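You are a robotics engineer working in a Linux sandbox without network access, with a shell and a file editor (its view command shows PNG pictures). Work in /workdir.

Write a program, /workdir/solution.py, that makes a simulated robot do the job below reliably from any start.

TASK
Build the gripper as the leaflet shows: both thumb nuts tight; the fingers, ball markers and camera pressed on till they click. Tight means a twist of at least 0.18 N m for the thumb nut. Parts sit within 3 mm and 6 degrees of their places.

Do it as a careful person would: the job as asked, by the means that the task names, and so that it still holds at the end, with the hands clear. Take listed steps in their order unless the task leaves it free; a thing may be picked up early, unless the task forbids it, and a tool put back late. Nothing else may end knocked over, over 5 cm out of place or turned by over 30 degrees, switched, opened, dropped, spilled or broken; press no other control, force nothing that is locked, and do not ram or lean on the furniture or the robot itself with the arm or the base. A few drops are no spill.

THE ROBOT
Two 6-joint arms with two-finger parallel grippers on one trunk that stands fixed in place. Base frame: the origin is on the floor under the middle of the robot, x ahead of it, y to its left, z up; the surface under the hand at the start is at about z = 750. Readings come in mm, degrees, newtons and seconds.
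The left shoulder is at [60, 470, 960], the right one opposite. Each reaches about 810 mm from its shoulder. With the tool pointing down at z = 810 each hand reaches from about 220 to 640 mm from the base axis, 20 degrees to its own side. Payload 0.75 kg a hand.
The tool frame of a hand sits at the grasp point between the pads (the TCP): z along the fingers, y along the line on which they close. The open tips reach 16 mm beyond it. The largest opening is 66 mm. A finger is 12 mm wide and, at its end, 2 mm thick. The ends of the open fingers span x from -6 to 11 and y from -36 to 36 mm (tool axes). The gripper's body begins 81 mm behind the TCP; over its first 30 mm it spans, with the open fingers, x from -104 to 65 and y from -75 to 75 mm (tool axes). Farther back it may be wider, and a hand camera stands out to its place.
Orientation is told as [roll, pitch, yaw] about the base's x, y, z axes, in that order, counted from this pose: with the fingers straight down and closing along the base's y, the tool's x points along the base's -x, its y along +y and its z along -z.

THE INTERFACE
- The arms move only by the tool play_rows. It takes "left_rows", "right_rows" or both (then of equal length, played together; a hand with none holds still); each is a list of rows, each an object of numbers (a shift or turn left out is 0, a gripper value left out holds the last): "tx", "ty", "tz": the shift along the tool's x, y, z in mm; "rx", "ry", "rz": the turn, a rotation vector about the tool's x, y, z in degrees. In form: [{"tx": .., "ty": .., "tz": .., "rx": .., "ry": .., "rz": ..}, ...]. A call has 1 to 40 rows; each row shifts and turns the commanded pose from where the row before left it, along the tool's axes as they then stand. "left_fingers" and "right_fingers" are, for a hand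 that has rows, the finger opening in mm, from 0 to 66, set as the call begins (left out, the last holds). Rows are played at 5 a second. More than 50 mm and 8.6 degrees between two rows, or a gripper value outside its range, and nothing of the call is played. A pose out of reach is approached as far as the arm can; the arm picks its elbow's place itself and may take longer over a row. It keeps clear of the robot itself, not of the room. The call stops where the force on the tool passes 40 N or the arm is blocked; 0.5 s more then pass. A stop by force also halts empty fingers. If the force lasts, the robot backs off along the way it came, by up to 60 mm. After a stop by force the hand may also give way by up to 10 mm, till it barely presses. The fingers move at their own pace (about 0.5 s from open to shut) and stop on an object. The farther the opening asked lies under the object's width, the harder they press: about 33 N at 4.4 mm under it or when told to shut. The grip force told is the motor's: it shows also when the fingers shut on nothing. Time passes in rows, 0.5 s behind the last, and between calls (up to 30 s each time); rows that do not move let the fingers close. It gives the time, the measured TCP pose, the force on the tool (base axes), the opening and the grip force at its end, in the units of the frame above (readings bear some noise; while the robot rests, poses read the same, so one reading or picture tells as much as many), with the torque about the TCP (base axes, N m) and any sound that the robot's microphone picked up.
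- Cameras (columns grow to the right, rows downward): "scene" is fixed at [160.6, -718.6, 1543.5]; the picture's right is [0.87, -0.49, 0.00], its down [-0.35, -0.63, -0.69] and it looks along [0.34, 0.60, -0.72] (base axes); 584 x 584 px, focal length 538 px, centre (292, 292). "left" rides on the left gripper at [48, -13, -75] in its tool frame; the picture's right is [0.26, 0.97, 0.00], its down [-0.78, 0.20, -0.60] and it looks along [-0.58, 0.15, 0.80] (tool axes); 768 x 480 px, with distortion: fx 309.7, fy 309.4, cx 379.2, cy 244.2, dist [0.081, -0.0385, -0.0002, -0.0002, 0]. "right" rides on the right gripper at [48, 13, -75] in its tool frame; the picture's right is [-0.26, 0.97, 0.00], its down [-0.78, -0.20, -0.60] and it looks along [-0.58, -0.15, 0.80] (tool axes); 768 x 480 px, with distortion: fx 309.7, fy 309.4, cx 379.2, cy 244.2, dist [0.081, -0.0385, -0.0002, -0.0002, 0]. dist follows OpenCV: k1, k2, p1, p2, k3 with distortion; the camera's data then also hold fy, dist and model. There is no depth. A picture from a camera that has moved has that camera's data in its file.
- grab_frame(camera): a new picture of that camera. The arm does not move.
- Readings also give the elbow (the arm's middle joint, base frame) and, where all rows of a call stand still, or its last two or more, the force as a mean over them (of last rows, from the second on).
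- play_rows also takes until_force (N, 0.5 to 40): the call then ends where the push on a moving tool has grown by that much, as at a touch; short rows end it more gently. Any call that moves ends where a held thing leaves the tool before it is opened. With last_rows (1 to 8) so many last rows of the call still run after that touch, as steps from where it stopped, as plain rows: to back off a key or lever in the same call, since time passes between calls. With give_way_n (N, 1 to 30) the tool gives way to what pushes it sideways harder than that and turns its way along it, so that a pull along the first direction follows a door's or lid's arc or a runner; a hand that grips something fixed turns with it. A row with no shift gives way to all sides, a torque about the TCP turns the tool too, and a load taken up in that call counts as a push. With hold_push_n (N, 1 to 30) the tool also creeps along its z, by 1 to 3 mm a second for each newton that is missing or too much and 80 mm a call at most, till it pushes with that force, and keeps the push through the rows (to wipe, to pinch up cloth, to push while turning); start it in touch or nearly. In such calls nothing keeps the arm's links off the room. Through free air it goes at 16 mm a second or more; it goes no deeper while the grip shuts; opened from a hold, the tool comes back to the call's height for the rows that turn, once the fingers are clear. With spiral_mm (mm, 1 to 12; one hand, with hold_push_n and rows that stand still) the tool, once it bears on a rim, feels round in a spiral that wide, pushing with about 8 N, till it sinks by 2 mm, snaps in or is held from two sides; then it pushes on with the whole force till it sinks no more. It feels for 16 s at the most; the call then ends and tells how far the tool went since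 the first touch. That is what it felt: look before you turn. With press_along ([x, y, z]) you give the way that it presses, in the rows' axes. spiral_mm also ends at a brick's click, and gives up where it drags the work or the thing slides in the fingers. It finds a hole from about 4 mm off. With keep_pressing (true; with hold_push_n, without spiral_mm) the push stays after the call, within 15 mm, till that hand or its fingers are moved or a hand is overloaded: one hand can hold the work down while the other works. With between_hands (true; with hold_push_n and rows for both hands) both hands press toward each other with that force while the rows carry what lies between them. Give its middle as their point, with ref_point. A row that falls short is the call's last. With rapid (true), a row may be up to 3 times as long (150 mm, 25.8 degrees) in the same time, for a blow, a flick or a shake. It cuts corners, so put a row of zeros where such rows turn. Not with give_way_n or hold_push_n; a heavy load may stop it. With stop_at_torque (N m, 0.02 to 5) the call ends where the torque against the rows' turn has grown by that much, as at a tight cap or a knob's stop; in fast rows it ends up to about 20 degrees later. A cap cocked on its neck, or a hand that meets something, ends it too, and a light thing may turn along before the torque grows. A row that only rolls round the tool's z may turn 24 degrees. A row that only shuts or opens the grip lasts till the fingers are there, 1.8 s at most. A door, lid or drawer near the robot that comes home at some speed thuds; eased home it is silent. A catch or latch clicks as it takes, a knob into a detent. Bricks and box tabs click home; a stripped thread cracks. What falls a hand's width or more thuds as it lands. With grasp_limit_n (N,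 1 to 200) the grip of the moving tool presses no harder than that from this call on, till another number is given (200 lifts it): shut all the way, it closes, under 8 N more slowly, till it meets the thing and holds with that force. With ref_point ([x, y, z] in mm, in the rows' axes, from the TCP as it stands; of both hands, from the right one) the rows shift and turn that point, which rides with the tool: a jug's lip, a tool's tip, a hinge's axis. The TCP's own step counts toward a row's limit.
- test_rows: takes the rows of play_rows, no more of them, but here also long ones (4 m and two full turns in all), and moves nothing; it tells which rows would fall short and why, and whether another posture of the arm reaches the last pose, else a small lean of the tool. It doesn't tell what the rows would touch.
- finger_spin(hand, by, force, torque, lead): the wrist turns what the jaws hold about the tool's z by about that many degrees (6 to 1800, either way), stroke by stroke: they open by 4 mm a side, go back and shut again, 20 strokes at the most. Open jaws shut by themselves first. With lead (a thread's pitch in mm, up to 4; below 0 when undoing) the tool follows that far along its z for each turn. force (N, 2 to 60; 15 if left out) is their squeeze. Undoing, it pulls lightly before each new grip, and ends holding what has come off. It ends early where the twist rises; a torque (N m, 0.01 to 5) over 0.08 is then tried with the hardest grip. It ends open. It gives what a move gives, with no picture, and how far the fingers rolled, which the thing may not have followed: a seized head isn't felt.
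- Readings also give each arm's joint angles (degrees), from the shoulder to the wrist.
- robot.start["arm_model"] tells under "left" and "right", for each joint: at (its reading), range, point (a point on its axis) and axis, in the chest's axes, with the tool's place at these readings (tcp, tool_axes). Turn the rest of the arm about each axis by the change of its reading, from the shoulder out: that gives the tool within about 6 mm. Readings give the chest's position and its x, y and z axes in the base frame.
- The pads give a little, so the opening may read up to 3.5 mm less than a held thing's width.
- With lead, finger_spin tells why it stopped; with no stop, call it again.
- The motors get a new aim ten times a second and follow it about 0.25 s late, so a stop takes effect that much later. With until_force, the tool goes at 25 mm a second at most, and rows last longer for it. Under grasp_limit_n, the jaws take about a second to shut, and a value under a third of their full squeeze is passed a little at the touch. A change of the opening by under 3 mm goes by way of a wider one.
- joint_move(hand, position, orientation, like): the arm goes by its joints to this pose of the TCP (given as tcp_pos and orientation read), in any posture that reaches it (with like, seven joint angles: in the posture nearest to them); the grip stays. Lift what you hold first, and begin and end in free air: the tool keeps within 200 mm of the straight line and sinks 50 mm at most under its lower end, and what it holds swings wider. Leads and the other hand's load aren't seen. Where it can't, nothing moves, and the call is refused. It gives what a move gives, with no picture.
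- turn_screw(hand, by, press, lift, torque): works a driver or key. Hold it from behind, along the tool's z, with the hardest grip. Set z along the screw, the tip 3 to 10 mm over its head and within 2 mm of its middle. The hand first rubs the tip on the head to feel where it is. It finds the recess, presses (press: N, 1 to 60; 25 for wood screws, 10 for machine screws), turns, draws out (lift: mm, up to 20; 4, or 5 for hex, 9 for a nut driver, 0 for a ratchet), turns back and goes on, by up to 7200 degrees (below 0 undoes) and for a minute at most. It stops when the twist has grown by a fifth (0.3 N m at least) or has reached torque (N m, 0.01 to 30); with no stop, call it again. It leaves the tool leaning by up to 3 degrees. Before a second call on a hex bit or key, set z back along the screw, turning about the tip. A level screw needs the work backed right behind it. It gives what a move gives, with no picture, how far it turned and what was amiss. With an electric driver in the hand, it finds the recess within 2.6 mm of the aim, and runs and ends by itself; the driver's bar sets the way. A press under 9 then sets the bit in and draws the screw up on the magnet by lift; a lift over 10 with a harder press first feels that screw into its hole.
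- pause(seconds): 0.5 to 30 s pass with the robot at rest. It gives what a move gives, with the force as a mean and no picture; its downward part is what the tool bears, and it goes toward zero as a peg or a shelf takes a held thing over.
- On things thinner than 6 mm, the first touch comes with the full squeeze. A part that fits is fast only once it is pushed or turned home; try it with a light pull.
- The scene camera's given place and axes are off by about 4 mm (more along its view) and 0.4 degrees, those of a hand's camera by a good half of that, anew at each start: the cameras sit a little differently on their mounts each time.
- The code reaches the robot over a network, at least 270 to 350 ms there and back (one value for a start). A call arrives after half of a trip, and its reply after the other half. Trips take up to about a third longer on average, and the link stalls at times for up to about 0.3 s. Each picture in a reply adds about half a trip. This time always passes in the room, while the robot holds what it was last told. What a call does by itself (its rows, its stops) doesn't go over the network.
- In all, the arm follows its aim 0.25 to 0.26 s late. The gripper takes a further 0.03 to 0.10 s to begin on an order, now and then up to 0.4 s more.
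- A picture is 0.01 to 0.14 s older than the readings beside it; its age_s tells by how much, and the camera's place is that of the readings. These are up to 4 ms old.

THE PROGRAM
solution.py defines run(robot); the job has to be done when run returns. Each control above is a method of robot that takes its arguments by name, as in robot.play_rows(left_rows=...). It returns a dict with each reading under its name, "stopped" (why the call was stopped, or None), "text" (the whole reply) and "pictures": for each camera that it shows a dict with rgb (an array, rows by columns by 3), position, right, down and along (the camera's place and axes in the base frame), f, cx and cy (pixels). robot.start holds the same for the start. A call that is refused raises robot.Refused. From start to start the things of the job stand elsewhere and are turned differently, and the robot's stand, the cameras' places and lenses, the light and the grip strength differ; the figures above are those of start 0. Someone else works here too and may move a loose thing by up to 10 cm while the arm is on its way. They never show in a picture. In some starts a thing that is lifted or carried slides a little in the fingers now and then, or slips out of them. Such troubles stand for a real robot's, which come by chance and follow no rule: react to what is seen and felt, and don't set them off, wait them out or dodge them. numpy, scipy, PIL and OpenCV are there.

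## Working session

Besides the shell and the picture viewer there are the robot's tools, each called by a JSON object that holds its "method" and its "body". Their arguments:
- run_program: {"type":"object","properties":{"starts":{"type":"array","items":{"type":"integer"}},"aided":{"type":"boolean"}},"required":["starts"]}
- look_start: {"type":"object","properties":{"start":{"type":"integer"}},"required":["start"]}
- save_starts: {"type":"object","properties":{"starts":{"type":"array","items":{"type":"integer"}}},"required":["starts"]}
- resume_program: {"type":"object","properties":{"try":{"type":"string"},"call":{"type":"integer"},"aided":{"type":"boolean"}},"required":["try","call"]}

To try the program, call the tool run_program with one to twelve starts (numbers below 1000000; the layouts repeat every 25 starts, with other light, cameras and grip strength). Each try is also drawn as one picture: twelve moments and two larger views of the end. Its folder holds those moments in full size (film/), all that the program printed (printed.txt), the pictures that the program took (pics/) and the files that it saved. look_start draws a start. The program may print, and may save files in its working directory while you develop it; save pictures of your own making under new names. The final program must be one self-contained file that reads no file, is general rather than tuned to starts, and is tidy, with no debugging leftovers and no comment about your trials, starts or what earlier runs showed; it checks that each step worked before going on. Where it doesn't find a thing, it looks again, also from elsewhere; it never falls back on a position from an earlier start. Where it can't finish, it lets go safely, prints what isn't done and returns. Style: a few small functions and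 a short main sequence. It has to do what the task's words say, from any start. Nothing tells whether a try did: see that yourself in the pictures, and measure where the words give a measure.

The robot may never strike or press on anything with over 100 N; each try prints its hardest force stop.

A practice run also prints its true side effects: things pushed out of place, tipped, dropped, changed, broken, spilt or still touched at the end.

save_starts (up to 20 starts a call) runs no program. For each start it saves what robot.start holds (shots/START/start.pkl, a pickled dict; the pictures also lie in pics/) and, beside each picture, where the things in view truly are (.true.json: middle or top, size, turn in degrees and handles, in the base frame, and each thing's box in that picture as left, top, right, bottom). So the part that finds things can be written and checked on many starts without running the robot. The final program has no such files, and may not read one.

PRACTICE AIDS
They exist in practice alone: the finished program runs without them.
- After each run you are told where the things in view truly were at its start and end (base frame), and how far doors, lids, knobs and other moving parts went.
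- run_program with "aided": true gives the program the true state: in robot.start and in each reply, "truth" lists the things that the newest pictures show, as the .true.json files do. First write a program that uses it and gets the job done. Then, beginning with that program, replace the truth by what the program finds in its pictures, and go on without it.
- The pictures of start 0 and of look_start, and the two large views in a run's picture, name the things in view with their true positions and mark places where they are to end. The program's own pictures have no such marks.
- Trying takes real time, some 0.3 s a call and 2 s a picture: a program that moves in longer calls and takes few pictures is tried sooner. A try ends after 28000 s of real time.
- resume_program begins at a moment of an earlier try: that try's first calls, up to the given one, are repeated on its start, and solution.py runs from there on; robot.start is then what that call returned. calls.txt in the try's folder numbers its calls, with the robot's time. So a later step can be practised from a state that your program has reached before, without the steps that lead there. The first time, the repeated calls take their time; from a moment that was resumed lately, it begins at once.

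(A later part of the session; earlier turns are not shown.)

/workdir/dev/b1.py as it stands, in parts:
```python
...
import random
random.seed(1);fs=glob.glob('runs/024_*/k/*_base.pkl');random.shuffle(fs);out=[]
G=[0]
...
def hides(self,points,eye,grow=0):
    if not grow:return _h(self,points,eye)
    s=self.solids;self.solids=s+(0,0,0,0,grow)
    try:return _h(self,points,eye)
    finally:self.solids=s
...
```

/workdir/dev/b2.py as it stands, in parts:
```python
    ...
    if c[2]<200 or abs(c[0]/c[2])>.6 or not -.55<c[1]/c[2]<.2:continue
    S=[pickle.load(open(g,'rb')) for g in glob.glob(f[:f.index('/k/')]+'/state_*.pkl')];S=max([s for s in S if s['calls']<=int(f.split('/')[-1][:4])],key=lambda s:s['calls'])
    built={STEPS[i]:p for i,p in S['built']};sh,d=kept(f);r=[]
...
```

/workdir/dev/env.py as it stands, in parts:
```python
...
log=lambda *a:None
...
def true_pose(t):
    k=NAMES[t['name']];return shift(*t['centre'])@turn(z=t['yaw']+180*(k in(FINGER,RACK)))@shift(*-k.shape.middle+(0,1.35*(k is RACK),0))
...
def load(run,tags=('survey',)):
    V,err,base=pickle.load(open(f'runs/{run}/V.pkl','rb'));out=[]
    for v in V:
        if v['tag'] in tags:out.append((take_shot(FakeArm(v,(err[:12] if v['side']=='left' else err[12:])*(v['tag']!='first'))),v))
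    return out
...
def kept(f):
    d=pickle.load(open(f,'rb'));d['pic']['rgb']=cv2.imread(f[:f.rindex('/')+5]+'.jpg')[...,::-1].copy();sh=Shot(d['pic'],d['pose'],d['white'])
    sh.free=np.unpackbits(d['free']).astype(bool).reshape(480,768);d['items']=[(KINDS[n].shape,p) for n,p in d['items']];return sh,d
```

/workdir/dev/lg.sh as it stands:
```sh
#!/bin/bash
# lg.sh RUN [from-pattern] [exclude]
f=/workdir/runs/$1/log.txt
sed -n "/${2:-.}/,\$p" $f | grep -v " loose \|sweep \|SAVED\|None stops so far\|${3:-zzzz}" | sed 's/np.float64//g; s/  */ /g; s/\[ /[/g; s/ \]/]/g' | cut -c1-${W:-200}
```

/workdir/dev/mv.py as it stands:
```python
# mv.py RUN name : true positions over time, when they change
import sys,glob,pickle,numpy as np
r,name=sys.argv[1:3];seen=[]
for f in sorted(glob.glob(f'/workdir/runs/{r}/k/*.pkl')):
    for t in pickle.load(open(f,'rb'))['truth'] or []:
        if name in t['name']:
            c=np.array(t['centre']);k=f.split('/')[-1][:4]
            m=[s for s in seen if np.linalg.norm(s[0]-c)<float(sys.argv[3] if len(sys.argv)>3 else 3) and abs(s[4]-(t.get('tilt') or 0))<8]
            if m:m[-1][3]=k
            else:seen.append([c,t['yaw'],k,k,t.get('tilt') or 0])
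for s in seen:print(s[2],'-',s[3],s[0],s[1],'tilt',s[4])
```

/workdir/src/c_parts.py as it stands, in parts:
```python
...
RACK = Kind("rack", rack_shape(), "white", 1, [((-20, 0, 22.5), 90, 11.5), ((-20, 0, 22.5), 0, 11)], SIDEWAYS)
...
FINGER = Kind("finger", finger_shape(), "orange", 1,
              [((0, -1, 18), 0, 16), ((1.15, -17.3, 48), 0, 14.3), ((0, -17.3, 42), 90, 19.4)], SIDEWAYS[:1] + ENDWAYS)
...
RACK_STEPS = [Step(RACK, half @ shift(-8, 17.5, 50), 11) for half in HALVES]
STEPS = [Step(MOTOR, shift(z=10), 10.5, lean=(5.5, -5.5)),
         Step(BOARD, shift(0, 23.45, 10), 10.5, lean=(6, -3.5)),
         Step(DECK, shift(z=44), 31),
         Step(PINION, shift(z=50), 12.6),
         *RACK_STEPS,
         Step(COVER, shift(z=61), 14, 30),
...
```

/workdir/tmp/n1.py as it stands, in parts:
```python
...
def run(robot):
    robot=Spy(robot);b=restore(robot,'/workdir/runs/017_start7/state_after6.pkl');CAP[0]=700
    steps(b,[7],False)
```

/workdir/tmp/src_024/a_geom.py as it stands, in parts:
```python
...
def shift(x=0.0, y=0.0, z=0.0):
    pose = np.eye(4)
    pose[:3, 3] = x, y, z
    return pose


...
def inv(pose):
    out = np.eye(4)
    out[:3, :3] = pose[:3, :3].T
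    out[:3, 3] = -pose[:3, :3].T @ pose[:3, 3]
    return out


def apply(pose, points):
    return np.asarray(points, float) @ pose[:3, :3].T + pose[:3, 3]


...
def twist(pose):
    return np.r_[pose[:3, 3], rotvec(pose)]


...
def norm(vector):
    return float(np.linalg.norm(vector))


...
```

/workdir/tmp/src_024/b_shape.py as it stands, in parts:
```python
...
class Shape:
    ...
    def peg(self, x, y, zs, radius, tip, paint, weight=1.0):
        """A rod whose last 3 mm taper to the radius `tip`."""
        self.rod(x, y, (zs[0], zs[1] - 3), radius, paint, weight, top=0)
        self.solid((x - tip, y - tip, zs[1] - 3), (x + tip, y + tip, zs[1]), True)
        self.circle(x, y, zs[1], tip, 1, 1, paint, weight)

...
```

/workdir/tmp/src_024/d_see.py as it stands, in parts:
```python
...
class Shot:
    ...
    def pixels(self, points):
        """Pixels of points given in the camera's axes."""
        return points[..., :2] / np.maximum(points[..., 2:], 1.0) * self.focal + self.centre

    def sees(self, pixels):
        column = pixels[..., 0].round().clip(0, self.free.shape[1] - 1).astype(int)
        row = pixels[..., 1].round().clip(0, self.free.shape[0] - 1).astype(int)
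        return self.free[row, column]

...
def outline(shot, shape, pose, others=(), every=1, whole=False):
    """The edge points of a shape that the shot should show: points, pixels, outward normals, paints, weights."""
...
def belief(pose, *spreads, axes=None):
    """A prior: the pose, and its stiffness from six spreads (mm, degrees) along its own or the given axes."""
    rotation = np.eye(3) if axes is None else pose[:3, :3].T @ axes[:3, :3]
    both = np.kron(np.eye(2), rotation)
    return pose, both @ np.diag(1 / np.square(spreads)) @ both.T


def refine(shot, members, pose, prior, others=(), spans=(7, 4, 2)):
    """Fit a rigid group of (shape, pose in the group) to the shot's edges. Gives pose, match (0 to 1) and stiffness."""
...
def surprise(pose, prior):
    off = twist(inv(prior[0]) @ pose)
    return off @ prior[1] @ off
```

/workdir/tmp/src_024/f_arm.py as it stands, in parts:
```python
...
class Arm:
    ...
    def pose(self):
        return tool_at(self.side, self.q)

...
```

View /workdir/tmp/a.png

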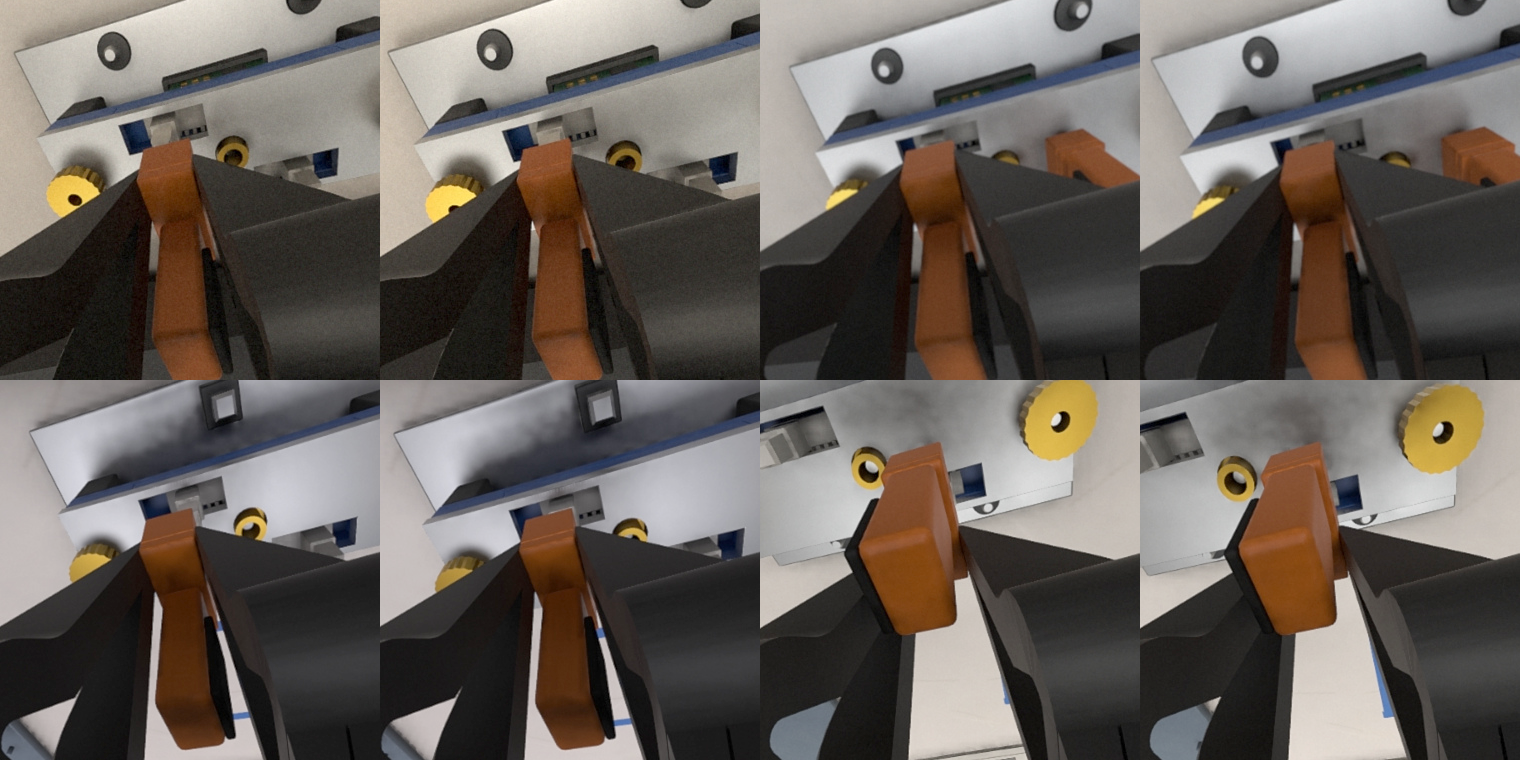

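```bash
cd /workdir; cat > dev/fy.py <<'EOF'
# true finger pose in the true rack's seat axes vs. believed ("at" lines)
exec(open('/workdir/dev/env.py').read())
import re
for r in sys.argv[1:]:
    on=False;print('##',r);n=0
    for l in open(f'runs/{r}/log.txt'):
        if '===== 9' in l:on=True
        if '===== 11' in l:break
        m=re.match(r'(\d+)\|\d+\s+at \[(.*)\]',l)
        if on and m and n<int(os.environ.get('M',7)):
            fs=glob.glob(f'runs/{r}/k/{int(m[1]):04d}_*.pkl');T=pickle.load(open(fs[0],'rb'))['truth']
            R=[t for t in T if 'rack' in t['name']];F=[t for t in T if t['name']=='gripper finger'];B=[t for t in T if t['name']=='gripper base']
            P=[(inv(true_pose(a)@shift(-20,0,26))@true_pose(b),a,b) for a in R for b in F];P=[p for p in P if norm(p[0][:2,3])<12 and p[0][2,3]>3]
            n+=1
            for p,a,b in P:print(m[1],'believed',np.array(m[2].split(),float).round(1),'true',twist(p).round(1)[[0,1,2,5]],'tilts',a.get('tilt'),b.get('tilt'))
EOF
python dev/fy.py 025_start111 025_start120 025_start115 025_start119 025_start112 025_start117 025_start100 025_start123
```

```text
## 025_start111
588 believed [-1.3  0.8 14.2 -0.1  0.5  0.4] true [-4.  -1.7 14.6  1. ] tilts 0 1
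590 believed [ 1.4  0.7 14.6 -0.2 -0.6  0.1] true [-6.  -0.8 15.6  1. ] tilts 0 1
592 believed [-0.5 -0.5 14.6 -0.  -0.1  0.3] true [-4.  -0.7 15.6  1. ] tilts 0 0
602 believed [-0.7  1.1 14.4  0.7  0.5  0.2] true [-5.  -0.7 15.6  1. ] tilts 0 1
604 believed [ 0.3 -0.9 14.5 -0.1  0.   0.1] true [-4.  -1.7 15.6  1. ] tilts 0 0
606 believed [ 2.6 -0.1 14.5  0.1 -0.3  0.4] true [-3.  -0.7 15.6  1. ] tilts 0 0
618 believed [ 0.2  0.8 14.4 -0.1  0.  -0.3] true [-8.9 -0.9 14.6  0. ] tilts 1 0
## 025_start120
466 believed [-0.8  0.8 14.2  0.4  0.6 -0.4] true [-5.2 -1.3 15.6  1. ] tilts 0 1
468 believed [ 0.8 -0.7 14.4 -0.2  0.   0.3] true [-2.3 -2.2 15.6  2. ] tilts 0 0
470 believed [ 0.2 -0.2 14.4  0.2 -0.1  0.7] true [-3.3 -1.3 15.6  2. ] tilts 0 0
480 believed [-1.1 -0.7 14.2  0.2  0.4  0.1] true [-4.1 -1.9 15.6  0. ] tilts 0 1
482 believed [ 0.9 -1.3 14.6  0.1 -0.4  0.2] true [-4.1 -0.9 15.6  0. ] tilts 0 0
484 believed [ 0.6 -2.4 14.6 -0.4 -0.1  0.5] true [-2.3 -2.2 15.6  2. ] tilts 0 0
492 believed [ 2.1 -1.6  7.3 -0.2 -0.8  0. ] true [-0.3 -0.9  8.6  1. ] tilts 0 1
## 025_start115
757 believed [ 1.5  0.2 14.5 -0.2 -0.8 -0.1] true [ 3.2 -1.4 15.6  0. ] tilts 0 1
759 believed [ 0.3 -1.  14.5 -0.3  0.   0.6] true [ 3.  -2.1 15.6  0. ] tilts 0 0
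761 believed [-1.3  1.8  9.5  0.5  0.3 -0.1] true [ 0.2 -1.9 10.6  1. ] tilts 0 1
807 believed [ 1.2  0.7  7.7  0.1 -0.3 -0.1] true [-0.8 -1.6  8.6  0. ] tilts 0 1
## 025_start119
476 believed [-0.2 -1.3  8.4  0.2 -0.1 -0. ] true [-0.1 -2.9  7.6  0. ] tilts 0 1
498 believed [-2.2 -0.2 14.7  0.   0.5  0.2] true [-2.1  0.5 14.6 -1. ] tilts 0 0
500 believed [ 0.5  0.2 14.9 -0.2 -0.4  0. ] true [-3.1 -0.9 15.6  0. ] tilts 0 1
502 believed [ 2.1 -0.9 10.3 -0.1 -0.6  0.3] true [-0.3 -0.9 10.6  1. ] tilts 0 1
531 believed [-0.1  0.6  9.  -0.1  0.1 -0. ] true [-0.3 -0.5  9.6  0. ] tilts 0 1
## 025_start112
528 believed [ 0.   0.3 14.6 -0.2 -0.4 -0. ] true [-1.3  2.9 15.6  0. ] tilts 1 1
530 believed [-0.6  0.7 14.8 -0.1  0.1 -0.4] true [-0.3  2.9 15.6  0. ] tilts 0 1
532 believed [ 2.3  0.3 15.   0.4 -0.1 -0.4] true [-0.3  3.9 15.6  0. ] tilts 0 1
541 believed [ 1.3 -0.4 15.1  0.1 -0.7 -0.2] true [-1.3  2.9 14.6  0. ] tilts 2 2
543 believed [ 0.5 -0.4 15.1  0.2  0.2 -0. ] true [ 0.7  2.8 15.6  0. ] tilts 0 1
545 believed [ 0.8  0.5 15.2  0.  -0.1 -0.2] true [ 0.7  2.8 15.6  0. ] tilts 0 1
555 believed [ 0.  -0.7 14.9 -0.2 -0.3  0.1] true [ 0.7  2.8 15.6  0. ] tilts 1 2
## 025_start117
562 believed [ 0.3 -1.1  7.2 -0.  -0.2  0.3] true [ 0.9 -2.2  7.6  1. ] tilts 0 0
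586 believed [-0.3  0.4  7.9 -0.3  0.1 -0.3] true [ 0.2 -1.5  8.6  0. ] tilts 0 0
## 025_start100
621 believed [-0.2 -0.1  7.2  0.1 -0.   0.1] true [-0.7 -1.5  8.6  2. ] tilts 0 0
669 believed [ 0.7 -0.8  8.  -0.3 -0.5 -0.2] true [-0.2 -2.5  8.6 -1. ] tilts 0 0
## 025_start123
589 believed [ 0.8 -0.2  8.7 -0.2 -0.2 -0.1] true [ 0.5 -2.5  9.6  1. ] tilts 0 0
619 believed [-1.   0.5  9.1  0.   0.   0.3] true [-0.5 -0.8 11.6 -1. ] tilts 0 1
```

```bash
cd /workdir; cat > dev/fz.py <<'EOF'
# true rack x (base axes) and true finger pose in base axes per call
exec(open('/workdir/dev/env.py').read())
r,a,b=sys.argv[1],int(sys.argv[2]),int(sys.argv[3]);last=None
for f in sorted(glob.glob(f'runs/{r}/k/*.pkl')):
    c=int(f.split('/')[-1][:4])
    if a<=c<=b and c!=last:
        last=c;d=pickle.load(open(f,'rb'));T=d['truth'];B=[t for t in T if t['name']=='gripper base']
        if not B:continue
        P=inv(true_pose(B[0]))
        print(c,B[0]['centre'][:2],B[0]['yaw'],'pegs',[(P@true_pose(t)@shift(-20,0,26))[:2,3].round(1) for t in T if 'rack' in t['name']],'fingers',[(P@true_pose(t))[:3,3].round(1) for t in T if t['name']=='gripper finger' and norm((P@true_pose(t))[:2,3])<70])
EOF
python dev/fz.py 025_start120 445 495; W=140 dev/lg.sh 025_start120 "===== 9" "creep" | head -42
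```

```text
445 [268.0, -31.0] -91.0 pegs [array([-27.3,  17.2]), array([ 29.3, -18.2])] fingers []
447 [268.0, -31.0] -91.0 pegs [array([-27.3,  17.2]), array([ 29.3, -18.2])] fingers []
449 [268.0, -31.0] -91.0 pegs [array([-27.3,  17.2]), array([ 29.3, -18.2])] fingers []
453 [268.0, -31.0] -91.0 pegs [array([-27.3,  17.2]), array([ 29.3, -18.2])] fingers []
457 [268.0, -31.0] -91.0 pegs [array([-27.3,  17.2]), array([ 29.3, -18.2])] fingers []
459 [268.0, -31.0] -91.0 pegs [array([-27.3,  17.2]), array([ 29.3, -18.2])] fingers [array([-24.4,  16.1, 108.5])]
462 [268.0, -31.0] -91.0 pegs [array([-27.3,  17.2]), array([ 29.3, -18.2])] fingers [array([-28.4,  16. ,  95.5])]
466 [268.0, -31.0] -91.0 pegs [array([-23.3,  17.3]), array([ 29.3, -18.8])] fingers [array([-28.4,  16. ,  91.5])]
468 [268.0, -31.0] -91.0 pegs [array([-24.3,  17.3]), array([ 29.3, -18.8])] fingers [array([-26.6,  15. ,  91.5])]
470 [268.0, -31.0] -91.0 pegs [array([-24.3,  17.3]), array([ 29.3, -18.8])] fingers [array([-27.6,  16. ,  91.5])]
473 [268.0, -31.0] -91.0 pegs [array([-24.3,  17.3]), array([ 29.3, -18.8])] fingers [array([-28.4,  16. , 109.5])]
476 [268.0, -31.0] -91.0 pegs [array([-24.3,  17.3]), array([ 29.3, -18.8])] fingers [array([-26.4,  16. ,  94.5])]
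480 [268.0, -31.0] -91.0 pegs [array([-24.3,  16.9]), array([ 29.3, -18.5])] fingers [array([-28.4,  15. ,  91.5])]
482 [268.0, -31.0] -91.0 pegs [array([-23.3,  15.9]), array([ 29.3, -18.5])] fingers [array([-27.4,  15. ,  91.5])]
484 [268.0, -31.0] -91.0 pegs [array([-25.3,  16.3]), array([ 29.3, -18.5])] fingers [array([-27.6,  14. ,  91.5])]
487 [268.0, -31.0] -91.0 pegs [array([-24.3,  16.3]), array([ 29.3, -18.5])] fingers [array([-27.5,  17. , 109.5])]
489 [268.0, -31.0] -91.0 pegs [array([-24.3,  16.3]), array([ 29.3, -18.5])] fingers [array([-27.4,  16. ,  95.5])]
492 [268.0, -31.0] -91.0 pegs [array([-26.3,  15.9]), array([ 29.3, -18.5])] fingers [array([-26.6,  15. ,  84.5])]
445|1084 ===== 9 finger wall 1507
445|1084 plans [((0.1), 9, 'right', 0, 16, 36, [524.0, -242.0, 784.0], np.True_), ((12.8), 10, 'right', -30, 19.4, 39.4, [740.0, -310.0, 782
447|1092 base right 0.62 [-0.05 -0.93 0.15 -0.47 0.01 -0.01] 4.5
447|1092 seat rack 0.7 [0.79 -0.72 0.05 -0.15 -0.12 0.22] TRUE [0.7 -0.3 -0.1] yaw 0 tilt 0
449|1097 refit finger [(0.58), (0.59)] [1.38 0.77 1.01 -0.31 -0.02 -0.33] True off 9
453|1104 refit finger [(0.61), (0.61)] [-0.8 1.42 1.09 0.61 -0.03 0.36] True off 11
455|1111 at grasp [-0.79 0.08 -2.1 -0.13 -0.32 -0.3] gap 15.2 16
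457|1113 load finger [0.63] [1.2 -0.27 1.65 0.23 0.68 1.21] gap 15.2
459|1119 load finger [0.58, 0.58] [-0.02 -0.05 -0. 0.03 -0.04 0.13] gap 15.2
459|1119 base right 0.63 [0.12 0.08 0.39 -0.43 -0.08 0.] 4.1
459|1119 line 2.83 [-0.17 -2.93 -13.25 -0.37 -0.81 0.37]
462|1124 load finger [0.57, 0.56] [0.04 -0.11 0.05 0.13 -0.01 -0.01] gap 15.2
462|1124 base right 0.64 [-0.19 -0.29 0.24 -0.36 0.02 -0.04] 2.7
462|1124 line 0.83 [-0.42 0.75 -0.16 0.25 -0.25 0.01]
463|1127 peck [-2.48 -0.38 14.16 -0.06 0.71 0.48] [2.8, 6.5, 10.5] False
464|1130 peck [-0.86 0.96 14.22 0.41 0.76 -0.11] [3.3, 6.2, 10.4] False
465|1133 peck [-0.36 0.51 14.08 0.31 0.56 -0.31] [1.2, 5.5, 9.3] False
466|1133 load finger [0.6, 0.6] [0.04 0.04 0.01 -0.09 -0. 0.01] gap 15.2
466|1133 base right 0.65 [0.2 -0.41 0.01 -0.33 0.1 0.06] 2.4
466|1133 at [-0.78 0.82 14.23 0.35 0.57 -0.38]
467|1139 bear 2.5 2.5 [0.36 -0.54 14.3 -0.2 0.02 0.22] [-5.3, -11.5, 3.4] False
468|1139 load finger [0.61, 0.61] [0.02 0.03 0.03 -0.06 0.01 -0.02] gap 15.2
468|1139 base right 0.62 [-0.54 0.08 -0.15 -0.28 0.14 -0.02] 2.2
468|1139 at [0.77 -0.73 14.41 -0.2 0.02 0.26]
469|1146 bear 2.5 4 [0.27 0. 14.4 0.12 -0.18 0.66] [-6.4, -11.5, 3.9] False
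470|1146 load finger [0.61, 0.61] [0.01 0.02 0.02 -0.02 -0. -0.01] gap 15.2
470|1146 base right 0.63 [0.04 0.15 -0.07 -0.26 0.06 -0.06] 1.4
470|1146 at [0.2 -0.2 14.36 0.15 -0.11 0.74]
473|1149 load finger [0.62, 0.62] [-0. -0.02 -0. 0.05 -0.04 -0.03] gap 15.2
473|1149 base right 0.68 [0.04 0.02 -0.04 -0.2 0.1 0.09] 1.1
473|1149 line 0.99 [-0.54 0.78 -13.41 -0.21 -0.25 0.18]
476|1155 load finger [0.56, 0.57] [0.02 0.1 0.04 -0.18 0.05 -0.1] gap 15.2
476|1155 base right 0.64 [0.21 0.05 0.24 -0.17 0.03 -0.03] 0.8
476|1155 line 0.63 [-0.1 -0.76 1.75 -0.24 0.1 0.21]
477|1158 peck [-0.7 0.63 14.05 0.3 0.06 0.01] [2.3, 1.5, 8.0] False
478|1161 peck [-1.4 -0.52 13.9 0.19 0.45 0.21] [4.0, 6.2, 12.2] False
479|1164 peck [-1.11 -0.62 13.9 0.18 0.45 0.01] [2.8, 7.2, 9.9] False
480|1164 load finger [0.6, 0.6] [-0. -0.07 0.01 0.18 0. -0.08] gap 15.2
480|1164 base right 0.59 [0.37 0.09 -0.07 -0.17 -0.12 0.03] 0.9
480|1164 at [-1.08 -0.72 14.24 0.21 0.42 0.06]
481|1170 bear 2.5 2.5 [0.46 -1.16 14.41 -0.05 -0.39 0.16] [-5.9, -11.3, 3.9] False
482|1170 load finger [0.6, 0.6] [0.03 0.02 -0.06 0.05 -0.06 0.03] gap 15.2
```

```bash
cd /workdir; cat > dev/r1.py <<'EOF'
exec(open('/workdir/dev/env.py').read())
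import random,re
part=int(sys.argv[1]);out=[]
def members_at(run,call):
    S=[pickle.load(open(g,'rb')) for g in glob.glob(run+'/state_*.pkl')];S=max([s for s in S if s['calls']<=call],key=lambda s:s['calls']);return {STEPS[i]:p for i,p in S['built']}
fs=[]
for run in sorted(glob.glob('runs/025_*')):
    try:c0=pickle.load(open(run+'/state_after6.pkl','rb'))['calls'];c1=pickle.load(open(run+'/state_after10.pkl','rb'))['calls'] if os.path.exists(run+'/state_after10.pkl') else 9999
    except FileNotFoundError:continue
    g={}
    for f in sorted(glob.glob(run+'/k/*_base.pkl')):
        c=int(f.split('/')[-1][:4])
        if c0<c<c1:g[c]=f
    seats={int(f.split('/')[-1][:4]) for f in glob.glob(run+'/k/*_seat.pkl')}
    L=[f for c,f in g.items() if c not in seats];random.seed(1);random.shuffle(L)
    fs+=[f for c,f in g.items() if c in seats]+L[:10]
for f in fs[part::2]:
    sh,d=kept(f);T=d['truth'];B=[t for t in T if t['name']=='gripper base'];base=d['items'][0][1]
    if not B:continue
    TB=true_pose(B[0])
    for host in RACK_STEPS:
        tr=[(inv(TB@host.place)@true_pose(t)) for t in T if 'rack' in t['name']];tr=[p for p in tr if norm(p[:3,3])<16 and p[0,0]>.9]
        if not tr:continue
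        nominal=base@host.place;peg=apply(nominal,(-20+tr[0][0,3],0,41))
        if any(s is FINGER.shape and norm((p[:3,3]-peg)[:2])<8 and p[2,3]<peg[2] for s,p in d['items']):continue
        others=[(s,p) for s,p in d['items'] if not(s is RACK.shape and norm((p-nominal)[:3,3])<17)]
        n=len(outline(sh,RACK.shape,nominal@shift(tr[0][0,3]),others)[0]);px=sh.pixels(apply(inv(sh.pose),peg))
        if n<25 or not sh.sees(px) or any(s.hides(apply(inv(p),[peg]),apply(inv(p),sh.pose[:3,3]))[0] for s,p in others):continue
        eye=apply(inv(nominal),sh.pose[:3,3])-(-20,0,41)
        prior=belief(nominal,12,.7,.4,1.2,.3,.7);t0=time.time()
        fits=[refine(sh,[(RACK.shape,np.eye(4))],nominal@shift(x),prior,others,(3,2)) for x in range(-14,15,2)]
        fits=sorted(((m-.002*surprise(p,prior),apply(inv(nominal)@p,(-20,0,30))-(-20,0,30)) for p,m,_ in fits),key=lambda a:-a[0]);m,o=fits[0]
        sec=next((a for a,b in fits if abs(b[0]-o[0])>1.5),0)
        out.append((f[9:-15],RACK_STEPS.index(host),*eye,n,m,sec,o[0]-tr[0][0,3],o[1],time.time()-t0))
pickle.dump(out,open(f'tmp/r1_{part}.pkl','wb'))
EOF
(timeout 500 python dev/r1.py 0 & timeout 500 python dev/r1.py 1; wait); cat > dev/r1s.py <<'EOF'
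import pickle,numpy as np
o=sum((pickle.load(open(f'/workdir/tmp/r1_{k}.pkl','rb')) for k in(0,1)),[]);A=np.array([x[2:] for x in o]);print(len(o),'time',A[:,-1].mean().round(1))
ang=np.degrees(np.arctan2(np.hypot(A[:,0],A[:,1]),A[:,2]));ax=np.degrees(np.arctan2(abs(A[:,0]),A[:,2]));dist=np.linalg.norm(A[:,:3],axis=1)
for lo,hi in((0,12),(12,20),(20,28),(28,40),(40,90)):
    k=(ang>=lo)&(ang<hi)
    if k.any():print(lo,hi,k.sum(),'dist',np.median(dist[k]).round(),'match',np.percentile(A[k,4],[5,50]).round(2),'margin',np.percentile(A[k,4]-A[k,5],[5,50]).round(2),'|err|',np.percentile(abs(A[k,6]),[50,90,100]).round(1),'y',np.percentile(A[k,7],[5,50,95]).round(1))
for x,a in zip(o,ang):
    if abs(x[8])>1.6:print(x[0],x[1],np.round(x[2:],2).tolist(),round(a))
EOF
python dev/r1s.py
```

```text
119 time 0.1
0 12 7 dist 139.0 match [0.57 0.62] margin [0.02 0.07] |err| [0.4 0.5 0.6] y [-0.7 -0.3  0. ]
12 20 24 dist 86.0 match [0.33 0.51] margin [0.02 0.11] |err| [0.3 1.1 5. ] y [-0.9 -0.1  0.6]
20 28 33 dist 127.0 match [0.43 0.58] margin [0.08 0.22] |err| [0.2 0.9 1.6] y [-1.  -0.3  0.6]
28 40 42 dist 134.0 match [0.55 0.69] margin [0.11 0.17] |err| [0.1 0.6 1. ] y [-1.  -0.2  0.4]
40 90 13 dist 203.0 match [0.54 0.72] margin [0.15 0.18] |err| [0.3 0.5 0.8] y [-0.9 -0.4  0.1]
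start122/k/047 0 [-13.07, 17.33, 79.55, 42.0, 0.33, 0.33, -4.96, 0.46, 0.04] 15
start122/k/047 0 [-12.69, 16.7, 83.56, 39.0, 0.35, 0.34, -4.86, 0.18, 0.05] 14
```

```bash
cd /workdir; W=150 dev/lg.sh 025_start119 "^475|" "creep\| base " | head -24; python dev/fz.py 025_start119 470 505
```

```text
475|1184 peck [0.09 -1.24 8.19 0.06 -0.18 0.04] [1.6, 3.1, 2.7] False
476|1184 load finger [0.54, 0.54] [0.09 -0.02 -0.03 0.08 0.01 0.02] gap 15.4
476|1184 at [-0.18 -1.3 8.4 0.16 -0.07 -0.03]
477|1186 lowered [-0.86 -1.77 0.94 0.08 0.13 0.13] [-1.7, -2.5, 4.5] False
478|1186 load finger [0.52, 0.53] [-0.19 -0.1 0.04 0.02 0.6 0.08] gap 15.0
478|1186 height 0.2
479|1189 bear 5 0 [-0.45 -0.98 -0.75 -0.44 -0.51 0.37] [-4.7, -10.0, 9.3] False
480|1189 load finger [0.53, 0.54] [0.09 -0.02 -0.05 0. 0.35 -0.04] gap 15.0
480|1189 height 0.3
481|1195 bear 5 2.5 [-0.06 -1.55 0.5 -0.26 -0.29 0.14] [-5.6, -10.1, 8.8] False
482|1195 load finger [0.54, 0.55] [-0.14 0.01 0.06 0.01 -0.19 0.05] gap 15.0
482|1195 height 0.2
483|1198 bear 9 0 [-0.55 -1.09 0.14 -0.04 -0.07 0.15] [-2.8, -4.7, 15.6] False
485|1200 load finger [0.51, 0.52] [0.1 0.01 -0.06 0.06 0.17 0.01] gap 15.0
485|1200 height 0.2
486|1202 bear 14 0 [0.26 -0.75 0.28 -0.03 0.02 0.05] [-4.6, -7.5, 22.0] False
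488|1204 load finger [0.53, 0.53] [-0. 0.05 -0. 0.07 -0.2 -0.02] gap 15.0
488|1204 height 0.1
489|1206 > play_rows None heard: pop
491|1208 load finger [0.6, 0.57] [-0.05 0.09 0.12 0.44 0.12 0.05] gap 15.4
491|1208 line 2.27 [0.98 -1.28 -14.35 0.91 0.32 0.36]
494|1214 load finger [0.57, 0.54] [0.07 -0.03 0.01 0.12 -0.38 0.12] gap 15.0
494|1214 line 0.84 [0.49 -0.62 1.19 0.37 -0.37 0.33]
495|1217 peck [-1.39 1.6 14.88 0.56 0.29 0.33] [2.5, 4.8, 9.2] False
471 [275.0, -36.0] 90.0 pegs [array([ 29. , -19.4]), array([-26. ,  18.4])] fingers [array([ 27.2, -17.5,  94.5])]
474 [275.0, -36.0] 90.0 pegs [array([ 29. , -19.4]), array([-26. ,  18.4])] fingers [array([ 28.2, -17.5,  95.5])]
476 [275.0, -36.0] 90.0 pegs [array([ 29. , -18.4]), array([-26. ,  18.4])] fingers [array([ 29.2, -15.5,  84.5])]
478 [275.0, -36.0] 90.0 pegs [array([ 29., -18.]), array([-26. ,  18.4])] fingers [array([ 29.3, -16.5,  76.5])]
480 [275.0, -36.0] 90.0 pegs [array([ 29., -18.]), array([-26. ,  18.4])] fingers [array([ 30.2, -16.5,  76.5])]
482 [275.0, -36.0] 90.0 pegs [array([ 29., -17.]), array([-26.,  18.])] fingers [array([ 29.2, -16.5,  76.5])]
485 [275.0, -36.0] 90.0 pegs [array([ 29., -18.]), array([-26.,  18.])] fingers [array([ 29.2, -16.5,  76.5])]
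488 [275.0, -36.0] 90.0 pegs [array([ 28., -18.]), array([-26.,  18.])] fingers [array([ 28.2, -17.5,  76.5])]
491 [275.0, -36.0] 90.0 pegs [array([ 27., -17.]), array([-26.,  18.])] fingers [array([ 30.2, -18.5, 109.5])]
494 [275.0, -36.0] 90.0 pegs [array([ 27., -17.]), array([-26.,  18.])] fingers [array([ 29.2, -17.5,  94.5])]
498 [275.0, -36.0] 90.0 pegs [array([ 28., -17.]), array([-26.,  18.])] fingers [array([ 30.2, -17.5,  90.5])]
500 [275.0, -36.0] 90.0 pegs [array([ 26. , -18.4]), array([-26.,  18.])] fingers [array([ 29.2, -17.5,  91.5])]
502 [275.0, -36.0] 90.0 pegs [array([ 27. , -17.4]), array([-26.,  18.])] fingers [array([ 27.3, -16.5,  86.5])]
504 [275.0, -36.0] 90.0 pegs [array([ 30. , -18.4]), array([-26.,  18.])] fingers [array([ 30.2, -17.5,  77.5])]
```

```bash
cd /workdir; W=150 dev/lg.sh 025_start112 "===== 10" "creep\| line " | grep -v "base right 0.[5-9]\|base left 0.[5-9]" | head -70; python dev/mv.py 025_start112 base
```

```text
627|1468 ===== 10 finger wall 2356
627|1468 plans [((10.5), 10, 'right', 20, 14.3, 34.3, [676.0, -284.0, 781.0], np.True_), ((14.6), None, 'right', -30, 19.4, 28.4, [676.0, -284.0, 781.
629|1479 seat rack 0.65 [-1.87 -2. -0.69 1.03 -0.49 1.29] TRUE [-2.5 -1.7 -0.1] yaw 0 tilt 0
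632|1494 refit finger [(0.64), (0.61)] [-0.61 -3.38 -2.82 -0.23 0.25 -3.51] True off 9
637|1505 refit finger [(0.83)] [0.29 0.46 -1.77 0.19 -1.11 1.78] True off 9
642|1522 at grasp [12.07 17.43 -18.52 -3.35 0.86 -1.84] gap 0.0 14.3
643|1523 > play_rows None right hand out of reach, approached as far as the arm can: row 1 (row 1: joint 2 at its end (1 is at the shoulder); short by
644|1525 TROUBLE finger the grasp missed
644|1525 plans [((12.9), 10, 'right', 20, 16, 36, [676.0, -281.0, 777.0], np.True_), ((15.6), None, 'right', -30, 14.3, 34.3, [676.0, -281.0, 777.0], 
648|1554 seat rack 0.8 [0.15 -0.91 -0.33 -0.35 0.04 -0.17] TRUE [-0.4 1.2 -0.1] yaw 0 tilt 0
651|1570 refit finger [(0.0), (0.69)] [-21.95 -4.03 0.89 -0.08 0.07 -1.04] True off 8
651|1570 TROUBLE finger it lies otherwise than it seemed
651|1570 plans [((22.3), 10, 'right', -30, 14.3, 34.3, [698.0, -274.0, 778.0], np.True_), ((23.8), None, 'right', 40, 14.3, 34.3, [698.0, -274.0, 778.
653|1591 seat rack 0.0 [0. 0. 0. 0. 0. 0.] TRUE [-0.6 1.9 -0.1] yaw 0 tilt 0
655|1599 refit finger [(0.77)] [-0.08 0.4 -0.79 0.45 0.42 -0.49] True off 9
660|1609 refit finger [(0.71)] [0.28 0.1 -0.26 0.15 0.11 -0.29] True off 9
662|1614 at grasp [-0.31 -0.2 -0.19 0.27 0.15 -0.05] gap 13.4 14.3
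664|1616 load finger [0.65] [-2.27 0.24 1.49 1.12 -0.28 1.61] gap 13.4
666|1626 load finger [0.74] [-0.01 -0.03 0.2 -0.19 0.45 -0.13] gap 13.4
669|1631 load finger [0.7] [-0.05 -0.03 0.08 -0.01 0.23 -0.1] gap 13.4
671|1634 load finger [0.72] [0.01 -0.02 0.07 -0.06 -0.05 -0.14] gap 13.4
672|1638 peck [1.19 0.79 9.28 0.04 -0.07 0.59] [0.6, 1.9, 3.2] False
673|1638 load finger [0.68] [-0. 0.03 -0.28 0.01 0.06 -0.06] gap 13.4
673|1638 at [0.95 1.09 9.41 0.01 -0.09 0.85]
674|1640 lowered [1.62 0.85 1.03 0.03 -0.1 0.67] [1.2, 3.0, 5.7] False
675|1640 load finger [0.69] [0. -0.02 0.19 -0.03 0.03 -0.21] gap 13.3
675|1640 height 0.3
676|1643 bear 5 0 [-0.21 -0.21 -0.74 -0.13 -0.08 -0.3] [0.5, 0.3, 12.8] False
677|1643 load finger [0.72] [0. -0.01 -0.02 0.03 0.39 -0.33] gap 13.3
677|1643 height 0.1
678|1649 bear 5 2.5 [-0.7 -0.61 -0.22 0.45 -0.13 -0.19] [4.7, 8.1, 6.9] False
679|1649 load finger [0.72] [0.01 0. -0.1 -0.11 0.85 -0.46] gap 13.3
679|1649 height 0.1
680|1652 bear 9 0 [-1.01 0.43 -0.21 -0.12 0.03 -0.15] [3.0, 7.0, 20.4] False
682|1653 load finger [0.72] [-0.04 0.04 -0.26 -0.02 0.18 -0.13] gap 13.3
682|1653 height 0.3
683|1656 bear 14 0 [-0.75 -0.93 -0.18 0.61 -0.29 -0.56] [-0.6, -4.6, 26.4] False
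685|1657 load finger [0.7] [0.06 0.05 -0.53 0.13 0.54 -0.3] gap 13.3
685|1657 height 0.6
686|1660 > play_rows None heard: pop
688|1661 load finger [0.74] [-0.22 -0.07 0.66 -0.14 -1.55 0.32] gap 13.3
690|1664 load finger [0.74] [0. -0.03 0.11 0.03 -0.05 0.06] gap 13.3
691|1668 peck [2.01 -0.93 14.93 -0.28 -0.29 0.37] [-0.9, 0.0, 8.6] False
692|1670 peck [-0.97 2.64 8.75 0.33 0.06 0.19] [0.3, 2.4, 3.6] False
693|1670 load finger [0.7] [0.07 0.04 -0.38 0.02 0.04 -0.01] gap 13.3
693|1670 at [-1.24 2.47 9.11 0.24 0.07 0.35]
694|1673 lowered [-0.17 -1.26 1.27 -0.24 0.06 0.18] [-0.2, 1.3, 6.3] False
695|1673 load finger [0.71] [0.01 -0.03 0.23 -0.03 -0.07 -0.07] gap 13.3
695|1673 height 1.1
696|1676 > play_rows None heard: snap
696|1676 bear 5 0 [-0.56 -0.27 0.03 0.19 -0.02 -0.46] [-0.2, -3.7, 9.6] True
696|1676 height 0.0
698|1680 ===== 11 ball marker wall 2656
698|1680 plans [((2.2), 12, 'right', -10, 16, 36, [402.0, -1.0, 775.0], np.True_), ((2.2), 12, 'right', -10, 16, 36, [585.0, -557.0, 776.0], np.True_)
700|1690 refit ball marker [(0.78)] [4.55 1.23 -1.44 0.01 -0.02 0.04] True off 6
703|1695 refit ball marker [(0.8)] [-0.13 1.19 -1.96 0.05 0.03 0.06] True off 8
705|1700 at grasp [-0.32 -1.01 0.69 0.2 -0.14 -0.03] gap 14.5 16
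707|1703 load ball marker [0.6, 0.63, 0.63] [-0.18 0.29 0.18 0.02 -0.03 -0.03] gap 14.5
710|1714 load ball marker [0.46, 0.5] [-0.09 0.12 0.38 -0.06 0.18 0.01] gap 14.5
713|1720 load ball marker [0.46, 0.47] [-0.16 0.07 -0.03 -0.13 -0.09 0.02] gap 14.5
716|1726 load ball marker [0.46, 0.47] [-0.07 0.06 0.05 -0.17 -0.12 0.03] gap 14.5
717|1729 peck [-0.12 0.1 6.17 0.16 -0.25 0.5] [1.3, 0.8, 3.4] False
718|1729 load ball marker [0.46, 0.49] [0.05 -0.03 0.02 -0.03 0.03 0.] gap 14.5
718|1729 at [0.08 0.12 5.98 0.16 -0.26 0.46]
719|1731 > play_rows None heard: snap
719|1731 lowered [-0.08 0.35 1.31 -0.15 0.14 -0.1] [-0.4, -1.3, 7.2] True
719|1731 height 1.3
721|1735 ===== 12 ball marker wall 2731
721|1735 plans [((3.3), 11, 'left', 20, 16, 36, [402.0, -1.0, 775.0], np.True_)]
724|1753 refit ball marker [(0.24), (0.24)] [-0.06 3.98 -1.71 -0.27 -0.01 -0.32] True off 5
0007 - 0108 [535.  38. 789.] -86.0 tilt 0
0117 - 0467 [298. -26. 789.] -88.0 tilt 0
0469 - 0769 [297. -23. 789.] -88.0 tilt 0
0774 - 0784 [294. -22. 789.] -87.0 tilt 0
0791 - 0838 [310.   6. 797.] -105.0 tilt 116
```

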